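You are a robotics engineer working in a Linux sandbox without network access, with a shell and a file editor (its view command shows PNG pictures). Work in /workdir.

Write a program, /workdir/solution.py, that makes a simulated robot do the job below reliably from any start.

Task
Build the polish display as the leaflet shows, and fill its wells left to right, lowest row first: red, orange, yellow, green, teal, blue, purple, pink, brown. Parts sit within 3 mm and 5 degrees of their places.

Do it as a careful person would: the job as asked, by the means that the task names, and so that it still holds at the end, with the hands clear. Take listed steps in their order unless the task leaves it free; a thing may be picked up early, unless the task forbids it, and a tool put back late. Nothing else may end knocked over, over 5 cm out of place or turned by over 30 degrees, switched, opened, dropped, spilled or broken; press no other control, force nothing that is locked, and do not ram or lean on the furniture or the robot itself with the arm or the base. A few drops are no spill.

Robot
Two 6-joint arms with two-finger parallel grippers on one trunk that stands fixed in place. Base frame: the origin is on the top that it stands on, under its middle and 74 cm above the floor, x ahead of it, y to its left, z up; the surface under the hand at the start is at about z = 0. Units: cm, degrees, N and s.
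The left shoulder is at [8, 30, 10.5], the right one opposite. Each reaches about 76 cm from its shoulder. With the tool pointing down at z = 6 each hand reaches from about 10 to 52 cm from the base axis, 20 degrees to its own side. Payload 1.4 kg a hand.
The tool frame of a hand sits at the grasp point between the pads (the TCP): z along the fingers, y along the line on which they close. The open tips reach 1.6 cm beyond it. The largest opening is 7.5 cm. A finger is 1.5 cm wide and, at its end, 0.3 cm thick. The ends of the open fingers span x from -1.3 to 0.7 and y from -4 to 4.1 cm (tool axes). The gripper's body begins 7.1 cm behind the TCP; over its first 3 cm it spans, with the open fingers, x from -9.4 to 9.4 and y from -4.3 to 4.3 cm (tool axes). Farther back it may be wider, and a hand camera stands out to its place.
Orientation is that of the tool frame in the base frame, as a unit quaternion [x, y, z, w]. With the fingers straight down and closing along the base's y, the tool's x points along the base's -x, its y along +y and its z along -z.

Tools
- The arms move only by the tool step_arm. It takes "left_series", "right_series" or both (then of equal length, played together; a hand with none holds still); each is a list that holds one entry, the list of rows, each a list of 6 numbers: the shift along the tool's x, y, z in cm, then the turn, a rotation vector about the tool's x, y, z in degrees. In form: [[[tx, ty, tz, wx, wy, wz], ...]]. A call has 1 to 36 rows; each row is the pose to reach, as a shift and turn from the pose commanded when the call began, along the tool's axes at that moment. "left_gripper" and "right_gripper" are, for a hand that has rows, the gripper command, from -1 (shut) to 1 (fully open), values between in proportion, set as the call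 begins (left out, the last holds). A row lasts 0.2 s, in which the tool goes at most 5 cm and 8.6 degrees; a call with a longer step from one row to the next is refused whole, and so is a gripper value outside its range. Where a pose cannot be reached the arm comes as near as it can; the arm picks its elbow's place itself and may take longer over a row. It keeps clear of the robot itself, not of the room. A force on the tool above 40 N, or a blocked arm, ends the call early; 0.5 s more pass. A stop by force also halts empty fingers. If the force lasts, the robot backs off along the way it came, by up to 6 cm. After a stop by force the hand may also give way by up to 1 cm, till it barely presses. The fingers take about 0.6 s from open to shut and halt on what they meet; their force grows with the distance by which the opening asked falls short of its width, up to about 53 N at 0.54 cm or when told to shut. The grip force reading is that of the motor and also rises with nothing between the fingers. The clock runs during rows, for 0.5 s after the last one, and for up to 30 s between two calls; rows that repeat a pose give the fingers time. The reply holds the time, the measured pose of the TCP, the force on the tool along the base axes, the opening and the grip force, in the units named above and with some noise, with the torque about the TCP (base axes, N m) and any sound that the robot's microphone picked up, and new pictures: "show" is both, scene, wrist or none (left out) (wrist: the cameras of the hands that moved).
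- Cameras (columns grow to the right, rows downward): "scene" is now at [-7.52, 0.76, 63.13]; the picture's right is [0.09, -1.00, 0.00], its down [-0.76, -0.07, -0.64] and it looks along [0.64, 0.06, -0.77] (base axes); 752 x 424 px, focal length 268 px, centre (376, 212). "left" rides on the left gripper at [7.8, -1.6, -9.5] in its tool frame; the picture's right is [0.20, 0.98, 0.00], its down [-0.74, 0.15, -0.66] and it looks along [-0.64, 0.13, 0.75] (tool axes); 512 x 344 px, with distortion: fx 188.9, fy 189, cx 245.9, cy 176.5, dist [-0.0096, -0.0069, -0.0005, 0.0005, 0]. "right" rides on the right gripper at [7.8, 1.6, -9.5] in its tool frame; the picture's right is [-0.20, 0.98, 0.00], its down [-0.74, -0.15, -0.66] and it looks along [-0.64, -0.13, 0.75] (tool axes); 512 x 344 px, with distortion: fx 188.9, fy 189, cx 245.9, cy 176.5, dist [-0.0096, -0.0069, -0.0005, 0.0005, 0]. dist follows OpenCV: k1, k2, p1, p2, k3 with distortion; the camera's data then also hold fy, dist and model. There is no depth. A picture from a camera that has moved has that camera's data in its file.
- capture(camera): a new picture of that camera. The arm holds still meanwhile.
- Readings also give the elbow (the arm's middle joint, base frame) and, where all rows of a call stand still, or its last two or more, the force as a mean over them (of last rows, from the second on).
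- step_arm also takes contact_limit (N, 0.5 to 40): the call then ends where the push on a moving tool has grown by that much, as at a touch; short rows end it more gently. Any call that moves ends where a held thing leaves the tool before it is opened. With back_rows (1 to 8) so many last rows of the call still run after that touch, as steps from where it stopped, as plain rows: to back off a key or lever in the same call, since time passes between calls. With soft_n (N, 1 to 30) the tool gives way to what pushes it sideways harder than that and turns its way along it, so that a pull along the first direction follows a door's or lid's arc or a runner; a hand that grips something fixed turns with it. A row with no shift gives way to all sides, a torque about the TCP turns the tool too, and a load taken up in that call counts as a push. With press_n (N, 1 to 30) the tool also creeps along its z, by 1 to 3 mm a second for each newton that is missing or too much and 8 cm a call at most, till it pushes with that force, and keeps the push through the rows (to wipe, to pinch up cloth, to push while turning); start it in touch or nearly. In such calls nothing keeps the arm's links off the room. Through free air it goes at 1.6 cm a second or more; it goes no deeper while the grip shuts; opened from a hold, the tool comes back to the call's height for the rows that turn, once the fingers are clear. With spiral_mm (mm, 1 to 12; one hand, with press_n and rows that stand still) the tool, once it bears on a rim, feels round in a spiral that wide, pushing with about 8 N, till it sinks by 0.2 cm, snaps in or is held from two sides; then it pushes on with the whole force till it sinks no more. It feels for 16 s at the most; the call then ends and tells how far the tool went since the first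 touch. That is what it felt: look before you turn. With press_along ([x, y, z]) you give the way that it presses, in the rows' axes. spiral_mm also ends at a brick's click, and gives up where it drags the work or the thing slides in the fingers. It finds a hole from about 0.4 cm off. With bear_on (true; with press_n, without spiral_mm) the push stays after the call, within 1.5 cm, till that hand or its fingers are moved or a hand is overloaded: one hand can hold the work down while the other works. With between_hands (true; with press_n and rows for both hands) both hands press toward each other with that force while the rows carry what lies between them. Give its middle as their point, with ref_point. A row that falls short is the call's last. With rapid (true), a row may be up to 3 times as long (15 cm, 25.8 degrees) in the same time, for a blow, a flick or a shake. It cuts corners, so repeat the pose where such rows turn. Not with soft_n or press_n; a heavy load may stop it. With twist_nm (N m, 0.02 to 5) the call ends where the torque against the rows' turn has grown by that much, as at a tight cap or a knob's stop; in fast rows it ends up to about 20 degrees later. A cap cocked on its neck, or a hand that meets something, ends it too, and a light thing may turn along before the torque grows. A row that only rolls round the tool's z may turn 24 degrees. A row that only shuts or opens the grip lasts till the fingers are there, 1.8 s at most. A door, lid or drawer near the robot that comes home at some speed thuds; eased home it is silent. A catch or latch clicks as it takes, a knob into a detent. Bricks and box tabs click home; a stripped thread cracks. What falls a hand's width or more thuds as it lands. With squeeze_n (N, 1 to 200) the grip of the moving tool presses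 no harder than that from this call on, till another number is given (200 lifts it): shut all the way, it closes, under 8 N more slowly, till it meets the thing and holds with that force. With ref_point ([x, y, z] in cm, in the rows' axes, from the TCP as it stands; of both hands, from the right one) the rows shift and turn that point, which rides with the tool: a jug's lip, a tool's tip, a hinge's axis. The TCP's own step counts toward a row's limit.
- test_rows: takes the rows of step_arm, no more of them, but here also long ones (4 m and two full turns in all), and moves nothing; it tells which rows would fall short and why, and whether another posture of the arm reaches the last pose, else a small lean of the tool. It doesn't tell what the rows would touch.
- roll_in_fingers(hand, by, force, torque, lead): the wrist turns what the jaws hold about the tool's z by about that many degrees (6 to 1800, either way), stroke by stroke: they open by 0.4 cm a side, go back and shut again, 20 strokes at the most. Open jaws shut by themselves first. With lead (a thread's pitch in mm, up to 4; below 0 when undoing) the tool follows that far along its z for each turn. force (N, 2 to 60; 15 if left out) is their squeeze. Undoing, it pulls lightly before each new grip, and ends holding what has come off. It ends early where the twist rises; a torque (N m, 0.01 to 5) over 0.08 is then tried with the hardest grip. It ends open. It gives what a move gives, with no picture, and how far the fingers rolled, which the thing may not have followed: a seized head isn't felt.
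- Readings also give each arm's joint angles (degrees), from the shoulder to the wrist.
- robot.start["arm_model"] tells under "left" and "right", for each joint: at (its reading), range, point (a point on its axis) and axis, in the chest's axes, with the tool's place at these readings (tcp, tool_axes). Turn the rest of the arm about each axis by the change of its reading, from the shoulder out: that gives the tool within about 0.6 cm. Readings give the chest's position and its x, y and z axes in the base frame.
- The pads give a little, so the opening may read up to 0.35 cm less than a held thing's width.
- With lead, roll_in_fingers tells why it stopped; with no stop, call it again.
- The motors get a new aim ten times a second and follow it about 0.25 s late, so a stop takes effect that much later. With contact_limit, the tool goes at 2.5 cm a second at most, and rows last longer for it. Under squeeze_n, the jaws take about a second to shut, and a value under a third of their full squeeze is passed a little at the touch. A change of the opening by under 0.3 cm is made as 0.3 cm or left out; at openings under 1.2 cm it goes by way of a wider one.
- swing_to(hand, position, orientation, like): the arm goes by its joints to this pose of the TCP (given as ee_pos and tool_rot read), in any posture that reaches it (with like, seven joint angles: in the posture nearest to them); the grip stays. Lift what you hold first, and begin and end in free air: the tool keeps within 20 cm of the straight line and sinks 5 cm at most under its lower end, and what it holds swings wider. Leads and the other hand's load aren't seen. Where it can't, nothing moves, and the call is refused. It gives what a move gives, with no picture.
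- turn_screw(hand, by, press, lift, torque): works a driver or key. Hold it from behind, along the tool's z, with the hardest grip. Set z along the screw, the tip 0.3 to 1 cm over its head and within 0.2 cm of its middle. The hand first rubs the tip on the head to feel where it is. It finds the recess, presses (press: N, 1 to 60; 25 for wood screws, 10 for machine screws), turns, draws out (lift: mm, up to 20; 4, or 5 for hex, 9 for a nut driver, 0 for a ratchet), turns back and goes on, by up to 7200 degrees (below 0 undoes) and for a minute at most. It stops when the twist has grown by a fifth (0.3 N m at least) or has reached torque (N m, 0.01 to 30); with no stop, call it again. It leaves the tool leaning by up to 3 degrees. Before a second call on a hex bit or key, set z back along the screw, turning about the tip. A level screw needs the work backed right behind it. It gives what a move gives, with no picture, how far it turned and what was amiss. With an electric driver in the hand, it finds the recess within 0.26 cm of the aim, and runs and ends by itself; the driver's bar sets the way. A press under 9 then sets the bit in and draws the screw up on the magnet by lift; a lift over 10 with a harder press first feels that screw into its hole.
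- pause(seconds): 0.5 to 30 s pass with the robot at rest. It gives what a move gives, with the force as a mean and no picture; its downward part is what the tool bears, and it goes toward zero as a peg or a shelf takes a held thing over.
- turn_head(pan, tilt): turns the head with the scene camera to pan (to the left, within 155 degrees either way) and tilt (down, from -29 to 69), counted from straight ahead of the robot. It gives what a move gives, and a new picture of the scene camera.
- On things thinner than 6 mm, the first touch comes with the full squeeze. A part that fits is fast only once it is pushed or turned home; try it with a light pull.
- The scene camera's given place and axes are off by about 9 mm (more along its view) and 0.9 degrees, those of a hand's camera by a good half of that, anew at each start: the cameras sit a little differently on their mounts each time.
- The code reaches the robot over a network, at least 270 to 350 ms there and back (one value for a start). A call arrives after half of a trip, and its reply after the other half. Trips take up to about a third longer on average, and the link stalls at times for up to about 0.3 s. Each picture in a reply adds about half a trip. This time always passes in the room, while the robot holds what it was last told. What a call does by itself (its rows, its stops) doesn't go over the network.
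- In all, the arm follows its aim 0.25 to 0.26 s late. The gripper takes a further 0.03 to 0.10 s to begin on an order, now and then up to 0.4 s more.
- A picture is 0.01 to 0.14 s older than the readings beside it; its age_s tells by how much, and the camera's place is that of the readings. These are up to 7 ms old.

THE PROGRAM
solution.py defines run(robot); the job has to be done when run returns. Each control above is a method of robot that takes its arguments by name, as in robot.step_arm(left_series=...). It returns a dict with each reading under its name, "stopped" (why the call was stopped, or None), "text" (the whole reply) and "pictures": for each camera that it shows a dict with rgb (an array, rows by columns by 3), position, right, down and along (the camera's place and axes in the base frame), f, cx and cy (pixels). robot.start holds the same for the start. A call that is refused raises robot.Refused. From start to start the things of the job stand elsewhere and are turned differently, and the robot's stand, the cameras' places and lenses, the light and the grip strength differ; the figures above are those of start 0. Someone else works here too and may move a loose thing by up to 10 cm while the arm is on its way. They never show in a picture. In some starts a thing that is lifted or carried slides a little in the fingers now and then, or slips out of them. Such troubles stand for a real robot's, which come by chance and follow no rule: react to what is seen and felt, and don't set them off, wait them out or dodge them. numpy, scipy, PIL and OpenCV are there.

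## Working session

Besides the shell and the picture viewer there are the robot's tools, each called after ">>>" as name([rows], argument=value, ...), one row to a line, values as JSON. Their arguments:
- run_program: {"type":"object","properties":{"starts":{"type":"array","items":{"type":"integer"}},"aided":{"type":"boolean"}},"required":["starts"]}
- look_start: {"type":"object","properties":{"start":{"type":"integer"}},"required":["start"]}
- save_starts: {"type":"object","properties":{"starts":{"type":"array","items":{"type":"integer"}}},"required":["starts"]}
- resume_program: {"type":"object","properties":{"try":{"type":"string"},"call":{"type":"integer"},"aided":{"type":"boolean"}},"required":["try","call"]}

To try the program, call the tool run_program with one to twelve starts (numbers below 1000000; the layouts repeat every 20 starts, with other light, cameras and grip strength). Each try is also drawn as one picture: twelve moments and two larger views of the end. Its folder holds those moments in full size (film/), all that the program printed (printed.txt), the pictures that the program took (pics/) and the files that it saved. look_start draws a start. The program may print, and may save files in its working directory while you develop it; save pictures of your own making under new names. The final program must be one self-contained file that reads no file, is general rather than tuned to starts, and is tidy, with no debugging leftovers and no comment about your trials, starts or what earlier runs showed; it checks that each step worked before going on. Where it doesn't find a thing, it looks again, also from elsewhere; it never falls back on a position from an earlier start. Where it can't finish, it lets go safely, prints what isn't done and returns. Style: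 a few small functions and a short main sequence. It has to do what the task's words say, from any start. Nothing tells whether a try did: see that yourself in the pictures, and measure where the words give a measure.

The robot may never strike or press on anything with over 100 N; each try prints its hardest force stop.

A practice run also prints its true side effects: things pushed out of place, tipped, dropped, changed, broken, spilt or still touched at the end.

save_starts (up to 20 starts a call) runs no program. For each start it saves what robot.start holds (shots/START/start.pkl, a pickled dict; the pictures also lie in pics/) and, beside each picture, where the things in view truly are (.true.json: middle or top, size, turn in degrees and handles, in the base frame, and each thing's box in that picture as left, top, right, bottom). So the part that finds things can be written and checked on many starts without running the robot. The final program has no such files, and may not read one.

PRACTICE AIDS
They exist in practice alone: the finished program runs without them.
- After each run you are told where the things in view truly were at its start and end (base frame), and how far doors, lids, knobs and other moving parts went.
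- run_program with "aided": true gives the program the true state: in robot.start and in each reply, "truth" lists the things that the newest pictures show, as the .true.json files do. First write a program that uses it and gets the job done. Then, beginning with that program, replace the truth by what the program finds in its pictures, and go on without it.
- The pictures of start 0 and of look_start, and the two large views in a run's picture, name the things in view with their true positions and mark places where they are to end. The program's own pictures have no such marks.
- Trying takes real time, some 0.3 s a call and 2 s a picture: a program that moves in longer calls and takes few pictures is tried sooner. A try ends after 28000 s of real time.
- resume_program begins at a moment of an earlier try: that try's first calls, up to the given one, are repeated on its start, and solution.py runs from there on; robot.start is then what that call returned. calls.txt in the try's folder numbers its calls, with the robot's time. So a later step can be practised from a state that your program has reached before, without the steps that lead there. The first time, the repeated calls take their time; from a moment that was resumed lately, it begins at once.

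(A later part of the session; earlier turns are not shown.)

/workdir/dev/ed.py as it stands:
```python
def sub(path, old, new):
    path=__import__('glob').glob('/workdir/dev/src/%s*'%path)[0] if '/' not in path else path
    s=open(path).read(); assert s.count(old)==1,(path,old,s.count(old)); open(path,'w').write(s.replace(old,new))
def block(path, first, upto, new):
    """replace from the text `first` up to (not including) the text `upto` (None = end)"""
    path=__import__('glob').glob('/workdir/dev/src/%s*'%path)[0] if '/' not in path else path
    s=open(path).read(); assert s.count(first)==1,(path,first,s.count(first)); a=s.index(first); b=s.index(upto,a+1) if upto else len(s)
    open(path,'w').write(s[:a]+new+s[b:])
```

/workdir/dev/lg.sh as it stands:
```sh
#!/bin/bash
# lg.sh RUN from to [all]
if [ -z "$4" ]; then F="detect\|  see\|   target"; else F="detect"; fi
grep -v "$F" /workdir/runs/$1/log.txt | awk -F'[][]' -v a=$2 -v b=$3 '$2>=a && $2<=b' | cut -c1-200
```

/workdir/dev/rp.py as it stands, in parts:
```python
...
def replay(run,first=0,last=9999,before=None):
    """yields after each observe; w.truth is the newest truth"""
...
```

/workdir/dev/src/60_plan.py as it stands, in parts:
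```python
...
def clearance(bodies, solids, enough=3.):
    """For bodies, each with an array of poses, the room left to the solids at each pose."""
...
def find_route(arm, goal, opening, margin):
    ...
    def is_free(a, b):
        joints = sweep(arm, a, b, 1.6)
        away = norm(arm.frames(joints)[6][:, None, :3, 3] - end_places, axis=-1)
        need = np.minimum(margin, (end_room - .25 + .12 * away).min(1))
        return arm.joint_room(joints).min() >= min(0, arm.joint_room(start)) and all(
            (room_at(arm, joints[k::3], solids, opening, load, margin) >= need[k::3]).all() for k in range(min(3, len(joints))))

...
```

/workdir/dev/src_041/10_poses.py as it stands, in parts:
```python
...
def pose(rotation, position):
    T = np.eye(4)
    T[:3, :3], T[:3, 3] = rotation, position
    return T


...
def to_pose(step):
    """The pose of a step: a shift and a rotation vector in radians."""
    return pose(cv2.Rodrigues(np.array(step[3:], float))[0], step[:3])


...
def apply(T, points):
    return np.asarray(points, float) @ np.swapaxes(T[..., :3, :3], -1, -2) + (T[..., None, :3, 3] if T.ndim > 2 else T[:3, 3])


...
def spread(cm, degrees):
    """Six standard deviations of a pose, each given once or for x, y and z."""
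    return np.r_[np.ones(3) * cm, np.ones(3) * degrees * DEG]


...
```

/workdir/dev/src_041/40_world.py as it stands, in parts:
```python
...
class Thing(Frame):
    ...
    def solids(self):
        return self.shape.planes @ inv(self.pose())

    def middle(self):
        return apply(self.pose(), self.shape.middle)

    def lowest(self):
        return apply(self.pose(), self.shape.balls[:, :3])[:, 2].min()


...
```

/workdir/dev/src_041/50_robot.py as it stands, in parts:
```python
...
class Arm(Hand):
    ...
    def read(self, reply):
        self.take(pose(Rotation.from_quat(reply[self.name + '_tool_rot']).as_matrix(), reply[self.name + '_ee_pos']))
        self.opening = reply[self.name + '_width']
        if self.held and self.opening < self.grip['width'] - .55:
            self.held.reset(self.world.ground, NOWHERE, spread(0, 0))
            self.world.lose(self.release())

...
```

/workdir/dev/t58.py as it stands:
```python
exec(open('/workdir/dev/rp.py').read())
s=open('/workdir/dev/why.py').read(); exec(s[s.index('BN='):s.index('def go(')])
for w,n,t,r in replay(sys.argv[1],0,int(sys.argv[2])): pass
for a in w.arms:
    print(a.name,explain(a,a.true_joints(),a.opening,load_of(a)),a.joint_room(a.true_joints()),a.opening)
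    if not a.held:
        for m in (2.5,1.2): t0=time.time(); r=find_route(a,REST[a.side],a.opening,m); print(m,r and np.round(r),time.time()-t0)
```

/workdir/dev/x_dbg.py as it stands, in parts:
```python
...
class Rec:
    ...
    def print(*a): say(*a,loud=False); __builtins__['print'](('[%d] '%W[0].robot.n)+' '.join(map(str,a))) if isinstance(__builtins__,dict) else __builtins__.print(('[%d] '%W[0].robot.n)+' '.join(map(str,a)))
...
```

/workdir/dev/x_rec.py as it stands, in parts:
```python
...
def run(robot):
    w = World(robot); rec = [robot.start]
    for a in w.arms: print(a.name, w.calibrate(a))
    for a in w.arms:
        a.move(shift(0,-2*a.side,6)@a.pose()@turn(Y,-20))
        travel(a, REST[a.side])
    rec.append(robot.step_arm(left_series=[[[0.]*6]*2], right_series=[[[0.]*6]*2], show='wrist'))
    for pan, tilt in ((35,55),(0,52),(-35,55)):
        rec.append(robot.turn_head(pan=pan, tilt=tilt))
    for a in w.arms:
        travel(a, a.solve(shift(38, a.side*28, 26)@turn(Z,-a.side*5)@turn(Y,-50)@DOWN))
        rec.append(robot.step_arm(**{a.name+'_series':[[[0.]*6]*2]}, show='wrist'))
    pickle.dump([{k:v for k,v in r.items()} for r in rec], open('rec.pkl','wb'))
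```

```bash
cd /workdir && python3 -c "print(3*(1.2/3)>=1.2, 3*((1+1.2/3)-1)>=1.2, 3*((1+2.5/3)-1)>=2.5)" && cat > /tmp/e.py <<'EOF'
exec(open('/workdir/dev/ed.py').read())
sub('60',"opening, load, margin) >= need[k::3])","opening, load, margin + .1) >= need[k::3])")
EOF
python3 /tmp/e.py && python3 dev/t58.py 041_start26 34 | tail -4; dev/lg.sh 041_start30 440 620 | cut -c1-170 | head -60
```

```text
True False True
2.5 [[-49. -21.  19.   5.   7.  79.]
 [-20. -25. -15. -35.   0.   0.]] 0.00955510139465332
1.2 [[-49. -21.  19.   5.   7.  79.]
 [-20. -25. -15. -35.   0.   0.]] 0.010778188705444336
[442] STOP stopped in row 14 (left hand): the held thing left the tool; the commanded pose is now the
[442]   !! hand_over the header slipped out of the fingers
[442] Trying again: the header slipped out of the fingers.
[442] search
[449]   -> plan_pick left 3.6/90@(1.3,7.5,1.8) 0s
[449] close_in left header 3.6/90@(1.3,7.5,1.8)
[458]   -> close_in w 3.55 err [ 0.06 -0.02  0.04  0.02 -0.02  0.18] - 8s
[459] hand_over left [-40.  37. -39. -21. -37.  92.]
[460] close_in right header 1.6/90@(-0.0,8.8,1.8)
[471]   -> close_in w 1.58 err [-0.05 -0.07 -0.05 -0.08  0.02  0.21] - 13s
[473] insert right header
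[486]   -> misfit [0.31 1.99 4.37] [   0.17   -0.05    1.61    6.22    2.85 -179.64] - 0s
[487]   !! insert the header did not go in
[487] Trying again: the header did not go in.
[487] insert right header
[497]   -> misfit [0.57 1.88 4.19] [  0.41  -0.07   1.57  -6.21  -2.1  179.68] - 0s
[498]   !! insert the header did not go in
[498] Trying again: the header did not go in.
[498] insert right header
[508]   -> misfit [0.78 1.98 4.41] [  0.65  -0.02   1.64  -6.45  -2.32 179.33] - 0s
[509]   !! insert the header did not go in
[509] Trying again: the header did not go in.
[509] insert right header
[519]   -> misfit [0.78 1.94 4.4 ] [  0.55  -0.12   1.6   -6.4   -2.27 179.16] - 0s
[520]   !! insert the header did not go in
[520] Trying again: the header did not go in.
[520] insert right header
[532]   -> misfit [0.61 2.   4.29] [   0.36   -0.22    1.61    6.13    2.8  -179.81] - 0s
[533]   !! insert the header did not go in
[533] Trying again: the header did not go in.
[533] insert right header
[543]   -> misfit [0.65 2.06 4.06] [  0.58   0.05   1.67  -5.68  -2.87 179.71] - 0s
[544]   !! insert the header did not go in
[544] Trying again: the header did not go in.
[544] insert right header
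[554]   -> misfit [0.57 2.03 4.65] [   0.31   -0.19    1.65    6.78    2.7  -179.8 ] - 0s
[555]   !! insert the header did not go in
[555] Giving up: the header did not go in.
[555] put_down right
[555]   !! put_down no room to put the header down
[555] The hands are not parked: no room to put the header down.
[555] Not in place: header.
[555] seated 15 misses 8 clock 1664.8 real 995 MB 382
```

```bash
cd /workdir && grep -l "slipped" runs/*/log.txt; for r in $(grep -l "slipped" runs/*/log.txt); do echo == $r; grep -B6 -A3 "left the tool" $r | grep -v "  see\|detect" | cut -c1-190; done; cat dev/calls.py
```

```text
runs/039_start14/log.txt
runs/041_start30/log.txt
runs/041_start31/log.txt
== runs/039_start14/log.txt
[146]    target rail [  0.82 134.  ] T[35.7, 38.1, 1.7] y1 t0 d[ 2.01 -1.72 -0.18] t0
[148]    target rail [  0.7 122. ] T[35.7, 38.1, 1.7] y1 t0 d[ 2.01 -1.72 -0.18] t0
[149]   -> close_in w 1.54 err [-0.13  0.02  0.12  0.37 -0.04 -0.04] T[35.7, 38.1, 1.7] y1 t0 d[ 2.01 -1.72 -0.18] t0 8s
[150] Trying again: the rail slipped out of the fingers.
[150] search
[151] STOP stopped in row 1 (left hand): the held thing left the tool; the commanded pose is now the 
[151] Trying again: the left arm was stopped on its way.
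[151] search
== runs/041_start30/log.txt
[435]    target header [  0.78 125.  ] -
[437]    target header [  0.91 136.  ] -
[438]   -> close_in w 1.55 err [-0.09 -0.08  0.09  0.2  -0.1  -0.27] - 7s
[439] hand_over left [-51. -16.  23. -55. -32. -27.]
[442] STOP stopped in row 14 (left hand): the held thing left the tool; the commanded pose is now the
[442]   !! hand_over the header slipped out of the fingers
[442] Trying again: the header slipped out of the fingers.
[442] search
== runs/041_start31/log.txt
[112]    target shelf [  0.9 196. ] T[29.1, 32.6, 1.6] y-13 t0 d[ 0.15 -0.56 -0.05] t1
[114]    target shelf [  0.89 190.  ] T[29.1, 32.6, 1.6] y-13 t0 d[ 0.12 -0.56 -0.01] t0
[116]    target shelf [  0.86 188.  ] T[29.1, 32.6, 1.6] y-13 t0 d[ 0.12 -0.55 -0.01] t0
[117]   -> close_in w 4.14 err [-0.02 -0.01 -0.04 -0.22 -0.16 -0.1 ] T[29.1, 32.5, 1.6] y-13 t0 d[ 0.12 -0.45 -0.01] t0 7s
[118] STOP stopped in row 4 (left hand): the held thing left the tool; the commanded pose is now the 
[118] Trying again: the shelf slipped out of the fingers.
[118] search
import pickle,sys,numpy as np
np.set_printoptions(precision=2,suppress=True,linewidth=200)
f=open('/workdir/runs/%s/rec.pkl'%sys.argv[1],'rb'); a,b=int(sys.argv[2]),int(sys.argv[3]); n=-1
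while n<b:
    name,k,r=pickle.load(f); n+=1
    if n>=a and r:
        out=[]
        for s in ('left','right'):
            if s+'_series' in k:
                rows=np.array(k[s+'_series'][0]); out.append('%s %drows last %s pos %s F %s w %.2f j %s'%(s,len(rows),rows[-1],np.array(r[s+'_ee_pos']),np.array(r[s+'_wrist_force']),r[s+'_width'],np.array(r.get(s+'_joint angles',[])).round(0)))
        print(n,name,{a:b for a,b in k.items() if 'series' not in a},' | '.join(out),'STOP '+r['stopped'] if r['stopped'] else '')
        if len(sys.argv)>4: print('    ',r['text'][:int(sys.argv[4])].replace('\n',' / '))
```

```bash
cd /workdir && python3 dev/calls.py 039_start14 148 152 500 | cut -c1-620; echo; python3 dev/calls.py 041_start30 438 442 400| cut -c1-520; echo;  python3 dev/calls.py 041_start31 117 119 400| cut -c1-520; grep -i "slid\|slip" runs/0{39,40,41}*/printed.txt | head; ls runs/041_start30 | grep -v "^d[0-9]"
```

```text
148 step_arm {'show': 'wrist'} left 2rows last [0. 0. 0. 0. 0. 0.] pos [35.53 37.61  2.42] F [0.4 0.  1.4] w 3.05 j [-13.  12.   0. 113.  45.  89. -13.] 
     clock: 498.6 / left_ee_pos: [35.53, 37.61, 2.42] / left_tool_rot: [-0.007, 0.997, 0.006, 0.078] / left_wrist_force: [0.4, 0.0, 1.4] / left_mean force: [-0.31, 0.56, 1.18] / left_torque: [-0.03, 0.01, -0.01] / left_width: 3.05 / left_finger_force: 0.0 / left_joint angles: [-13.4, 12.4, 0.0, 113.4, 45.4, 88.6, -12.6] / left_elbow: [13.39, 31.79, 36.32] / right_ee_pos: [27.25, 10.36, 27.57] / right_tool_rot: [0.269, 0.807, 0.325, 0.412] / right_wrist_force: [-0.7, 1.2, 0.4] / right_mean force: [-0.22, 0.33, 0.17] / right_torq
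149 step_arm {'left_gripper': -1.0} left 2rows last [-0.  0.  0.  0.  0.  0.] pos [35.58 37.61  2.35] F [-2.3  0.2 -0.2] w 1.54 j [-13.  13.   0. 113.  46.  89. -13.] 
     clock: 500.5 / left_ee_pos: [35.58, 37.61, 2.35] / left_tool_rot: [-0.006, 0.997, 0.005, 0.075] / left_wrist_force: [-2.3, 0.2, -0.2] / left_mean force: [-2.71, -0.09, 0.28] / left_torque: [-0.03, -0.06, -0.05] / left_width: 1.54 / left_finger_force: 58.2 / left_joint angles: [-13.4, 12.7, 0.0, 113.1, 45.6, 88.7, -12.6] / left_elbow: [13.6, 31.8, 36.29] / right_ee_pos: [27.25, 10.36, 27.57] / right_tool_rot: [0.269, 0.807, 0.325, 0.412] / right_wrist_force: [-0.9, 0.1, -0.1] / right_mean force: [-0.06, 0.52, 0.13] / right_
150 step_arm {} left 4rows last [-0.76  0.05 -3.85  0.34 -0.04  0.02] pos [35.73 37.59  6.17] F [-0.4  0.4 -2.4] w 0.56 j [-13.  11.   0. 107.  54.  89. -13.] 
     clock: 502.2 / left_ee_pos: [35.73, 37.59, 6.17] / left_tool_rot: [-0.005, 0.997, 0.005, 0.074] / left_wrist_force: [-0.4, 0.4, -2.4] / left_torque: [-0.03, -0.04, 0.0] / left_width: 0.56 / left_finger_force: 0.0 / left_joint angles: [-13.3, 10.6, 0.0, 106.6, 54.3, 88.6, -12.6] / left_elbow: [12.71, 31.6, 36.5] / right_ee_pos: [27.25, 10.36, 27.57] / right_tool_rot: [0.269, 0.807, 0.325, 0.412] / right_wrist_force: [0.0, 0.2, 0.1] / right_torque: [-0.01, 0.01, -0.03] / right_width: 4.96 / right_finger_force: 0.1 / right_join
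151 step_arm {} left 20rows last [ -4.13   4.77 -31.67 -15.06 -60.26 -17.88] pos [35.73 37.59  6.17] F [ 0.5  0.2 -1.6] w 0.00 j [-13.  11.   0. 107.  54.  89. -13.] STOP stopped in row 1 (left hand): the held thing left the tool; the commanded pose is now the measured one
     clock: 502.9 / left_ee_pos: [35.73, 37.59, 6.17] / left_tool_rot: [-0.005, 0.997, 0.005, 0.074] / left_wrist_force: [0.5, 0.2, -1.6] / left_torque: [0.04, -0.05, -0.01] / left_width: 0.0 / left_finger_force: 39.9 / left_joint angles: [-13.3, 10.6, 0.0, 106.6, 54.3, 88.6, -12.6] / left_elbow: [12.71, 31.6, 36.5] / right_ee_pos: [27.25, 10.36, 27.57] / right_tool_rot: [0.269, 0.807, 0.325, 0.412] / right_wrist_force: [1.3, 0.6, 0.7] / right_torque: [0.0, 0.0, -0.04] / right_width: 4.96 / right_finger_force: 0.0 / right_joint a
152 step_arm {} left 20rows last [ -3.98   4.78 -31.84 -15.1  -60.39 -17.98] pos [34.94 42.06 38.21] F [-0.3 -1.  -2.3] w 0.00 j [-22. -25.   0.  89.  46.  92.  -1.] 
     clock: 507.8 / left_ee_pos: [34.94, 42.06, 38.21] / left_tool_rot: [-0.157, 0.804, 0.122, 0.56] / left_wrist_force: [-0.3, -1.0, -2.3] / left_torque: [0.03, -0.01, -0.05] / left_width: 0.0 / left_finger_force: 39.9 / left_joint angles: [-21.7, -24.8, 0.0, 88.8, 46.1, 91.5, -0.7] / left_elbow: [-2.4, 26.6, 34.51] / right_ee_pos: [27.28, 10.31, 27.48] / right_tool_rot: [0.27, 0.808, 0.324, 0.412] / right_wrist_force: [-1.7, 1.9, 0.4] / right_torque: [0.0, 0.04, -0.05] / right_width: 4.96 / right_finger_force: 0.0 / right_joint

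438 step_arm {'left_gripper': -1.0} left 2rows last [-0.  0. -0. -0.  0. -0.] pos [36.4 53.3  4. ] F [-2.3 -1.1  0.7] w 1.55 j [-37.  22.   0.  97.  48.  81. -38.] 
     clock: 1326.6 / left_ee_pos: [36.4, 53.3, 4.0] / left_tool_rot: [0.017, 0.99, 0.009, 0.139] / left_wrist_force: [-2.3, -1.1, 0.7] / left_mean force: [-1.29, -0.58, 1.0] / left_torque: [0.02, -0.04, -0.01] / left_width: 1.55 / left_finger_force: 59.9 / left_joint angles: [-37.3, 21.6, 0.0, 97.4, 47.7, 81.1, -38.3] / left_elbow: [15.29, 37.09, 35.01] / right_ee_pos: [43.09, 7.17, 19.35] / right_tool_rot: [0.815, -0.233, 
439 step_arm {} left 4rows last [-1.19  0.01 -3.76  0.2  -0.08 -0.27] pos [36.43 53.12  7.77] F [-0.9  1.1 -2.4] w 1.55 j [-37.  20.   0.  91.  56.  81. -38.] 
     clock: 1328.2 / left_ee_pos: [36.43, 53.12, 7.77] / left_tool_rot: [0.018, 0.99, 0.008, 0.137] / left_wrist_force: [-0.9, 1.1, -2.4] / left_torque: [-0.01, -0.04, 0.0] / left_width: 1.55 / left_finger_force: 60.1 / left_joint angles: [-37.1, 20.2, 0.0, 90.7, 56.1, 81.1, -38.1] / left_elbow: [14.9, 36.69, 35.29] / right_ee_pos: [43.08, 7.17, 19.35] / right_tool_rot: [0.815, -0.233, -0.076, -0.525] / right_wrist_force: [
440 step_arm {} left 29rows last [-22.2  -23.21 -40.05  -4.01 -80.27  28.11] pos [46.11 28.89 51.42] F [2.6 0.2 4.6] w 1.55 j [ -4.  -9.   0.  68.  27.  71. -23.] 
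     clock: 1335.7 / left_ee_pos: [46.11, 28.89, 51.42] / left_tool_rot: [0.233, 0.647, 0.056, 0.724] / left_wrist_force: [2.6, 0.2, 4.6] / left_torque: [0.03, 0.11, 0.06] / left_width: 1.55 / left_finger_force: 60.1 / left_joint angles: [-4.0, -8.8, 0.0, 68.5, 27.0, 70.6, -23.2] / left_elbow: [4.0, 29.9, 36.59] / right_ee_pos: [43.08, 7.17, 19.35] / right_tool_rot: [0.815, -0.233, -0.075, -0.525] / right_wrist_force: [-0.2
441 step_arm {} left 30rows last [  5.73 -34.98 -26.56  64.36  24.1    2.84] pos [14.23  7.32 29.98] F [-0.3 -0.2 -0.2] w 1.55 j [ 71. -29.   0.  95.  66.  89.  -8.] 
     clock: 1342.5 / left_ee_pos: [14.23, 7.32, 29.98] / left_tool_rot: [0.584, 0.699, -0.222, 0.348] / left_wrist_force: [-0.3, -0.2, -0.2] / left_torque: [0.02, 0.01, 0.01] / left_width: 1.55 / left_finger_force: 59.9 / left_joint angles: [70.8, -29.3, 0.0, 95.0, 65.6, 88.8, -8.5] / left_elbow: [2.4, 40.31, 33.51] / right_ee_pos: [43.08, 7.17, 19.35] / right_tool_rot: [0.815, -0.233, -0.075, -0.525] / right_wrist_force: [
442 step_arm {} left 14rows last [ 4.67  4.68 17.37 13.49 -9.6   7.98] pos [22.14 -1.23 16.45] F [-0.8 -0.3  2.2] w 0.00 j [ 52. -17.   0. 125.  22.  59. -28.] STOP stopped in row 14 (left hand): the held thing left the tool; the commanded pose is now the measured one
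     clock: 1345.8 / left_ee_pos: [22.14, -1.23, 16.45] / left_tool_rot: [0.645, 0.597, -0.321, 0.352] / left_wrist_force: [-0.8, -0.3, 2.2] / left_torque: [0.11, 0.08, 0.08] / left_width: 0.0 / left_finger_force: 45.8 / left_joint angles: [51.5, -16.8, 0.0, 124.8, 21.7, 59.0, -28.0] / left_elbow: [2.5, 34.39, 35.8] / right_ee_pos: [43.08, 7.17, 19.35] / right_tool_rot: [0.815, -0.233, -0.075, -0.525] / right_wrist_force: [

117 step_arm {'left_gripper': -1.0} left 2rows last [0. 0. 0. 0. 0. 0.] pos [28.87 32.62  2.85] F [-0.8 -0.1  0.6] w 4.14 j [ -6. -11.   0. 136.  39.  86. -17.] 
     clock: 375.3 / left_ee_pos: [28.87, 32.62, 2.85] / left_tool_rot: [0.104, 0.985, -0.003, 0.141] / left_wrist_force: [-0.8, -0.1, 0.6] / left_mean force: [0.3, -0.07, 0.25] / left_torque: [0.0, 0.01, -0.02] / left_width: 4.14 / left_finger_force: 55.4 / left_joint angles: [-5.9, -10.8, 0.0, 136.1, 38.9, 86.4, -17.4] / left_elbow: [3.1, 29.7, 36.4] / right_ee_pos: [17.24, 6.57, 23.47] / right_tool_rot: [0.745, -0.621, -0
118 step_arm {} left 4rows last [-1.15  0.12 -3.88 -0.02 -0.2  -0.06] pos [28.85 32.58  6.74] F [0.4 0.3 0.6] w 1.06 j [ -6. -14.   0. 129.  49.  86. -17.] STOP stopped in row 4 (left hand): the held thing left the tool; the commanded pose is now the measured one
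     clock: 377.3 / left_ee_pos: [28.85, 32.58, 6.74] / left_tool_rot: [0.104, 0.985, -0.004, 0.14] / left_wrist_force: [0.4, 0.3, 0.6] / left_torque: [0.02, 0.04, 0.01] / left_width: 1.06 / left_finger_force: 0.1 / left_joint angles: [-5.9, -13.5, 0.0, 128.9, 48.9, 86.3, -17.4] / left_elbow: [1.9, 29.59, 36.2] / right_ee_pos: [17.24, 6.57, 23.47] / right_tool_rot: [0.745, -0.621, -0.049, -0.237] / right_wrist_force: [0.6, 
119 step_arm {} left 21rows last [-14.71  11.11 -31.   -23.79 -58.77 -25.52] pos [36.45 41.56 40.75] F [ 1.7 -0.9  2.2] w 0.00 j [-21. -25.   0.  89.  40.  90.   1.] 
     clock: 382.5 / left_ee_pos: [36.45, 41.56, 40.75] / left_tool_rot: [-0.147, 0.771, 0.111, 0.609] / left_wrist_force: [1.7, -0.9, 2.2] / left_torque: [0.03, 0.07, -0.01] / left_width: 0.0 / left_finger_force: 38.4 / left_joint angles: [-20.6, -25.0, 0.0, 88.8, 39.6, 90.5, 0.6] / left_elbow: [-2.59, 26.8, 34.43] / right_ee_pos: [17.2, 6.6, 23.48] / right_tool_rot: [0.746, -0.621, -0.05, -0.238] / right_wrist_force: [0.2,
runs/039_start14/printed.txt:[150] Trying again: the rail slipped out of the fingers.
runs/041_start30/printed.txt:[442] Trying again: the header slipped out of the fingers.
runs/041_start31/printed.txt:[118] Trying again: the shelf slipped out of the fingers.
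calls.txt
events.pkl
film
film.png
log.txt
pics
printed.txt
rec.pkl
solution.py
```

```bash
cd /workdir && cat > /tmp/t.py <<'EOF'
exec(open('/workdir/dev/rp.py').read())
for w,n,t,r in replay('041_start30',0,441): pass
a=w.left; h=w.things[-1]; print(h.parent is a, h.lowest(), h.middle())
L=w.L; k=L[442][1]; rows=np.array(k['left_series'][0]); T0=a.pose(); loc=h.local
for row in rows:
    T=T0@to_pose(row*spread(1,1))@loc; P=apply(T,h.shape.balls[:,:3]); print(apply(T,h.shape.middle).round(1),P[:,2].min().round(1),T[:3,1].round(2), clearance([(h.shape,T[None])],w.solids(),20).round(1))
print(w.foot.middle())
EOF
python3 /tmp/t.py; tail -5 runs/041_start30/calls.txt; sed -n 438,446p runs/041_start30/calls.txt | cut -c1-200
```

```text
True 21.558274525021368 [14.52  6.98 28.54]
[14.6  6.2 28.2] 21.2 [-0.15  0.83 -0.53] [9.9]
[15.   5.3 27.5] 20.4 [-0.14  0.83 -0.53] [10.2]
[15.5  4.4 26.5] 19.4 [-0.12  0.83 -0.54] [10.7]
[16.1  3.4 25.5] 18.3 [-0.11  0.83 -0.54] [11.5]
[16.8  2.5 24.2] 17.0 [-0.09  0.83 -0.55] [12.4]
[17.5  1.6 23. ] 15.7 [-0.07  0.83 -0.56] [12.8]
[18.3  0.8 21.6] 14.2 [-0.05  0.82 -0.57] [12.]
[19.1  0.2 20.2] 12.7 [-0.03  0.81 -0.58] [10.9]
[19.8 -0.3 18.9] 11.3 [-0.01  0.81 -0.59] [9.5]
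[20.5 -0.6 17.6] 9.9 [ 0.   0.8 -0.6] [8.7]
[21.1 -0.8 16.4] 8.6 [ 0.02  0.79 -0.62] [7.8]
[21.6 -0.9 15.4] 7.5 [ 0.04  0.78 -0.63] [6.7]
[22.  -1.  14.5] 6.5 [ 0.05  0.77 -0.64] [5.7]
[22.3 -1.  13.8] 5.8 [ 0.06  0.76 -0.65] [5.]
[37.71 22.65  0.87]
551 1647.5 s step_arm
552 1656.1 s step_arm
553 1661.3 s step_arm
554 1662.5 s step_arm
555 1664.8 s step_arm
438 1326.6 s step_arm
439 1328.2 s step_arm
440 1335.7 s step_arm
441 1342.5 s step_arm
442 1345.8 s step_arm
443 1348.7 s step_arm
444 1356.1 s step_arm
445 1363.9 s step_arm
446 1365.7 s turn_head
```

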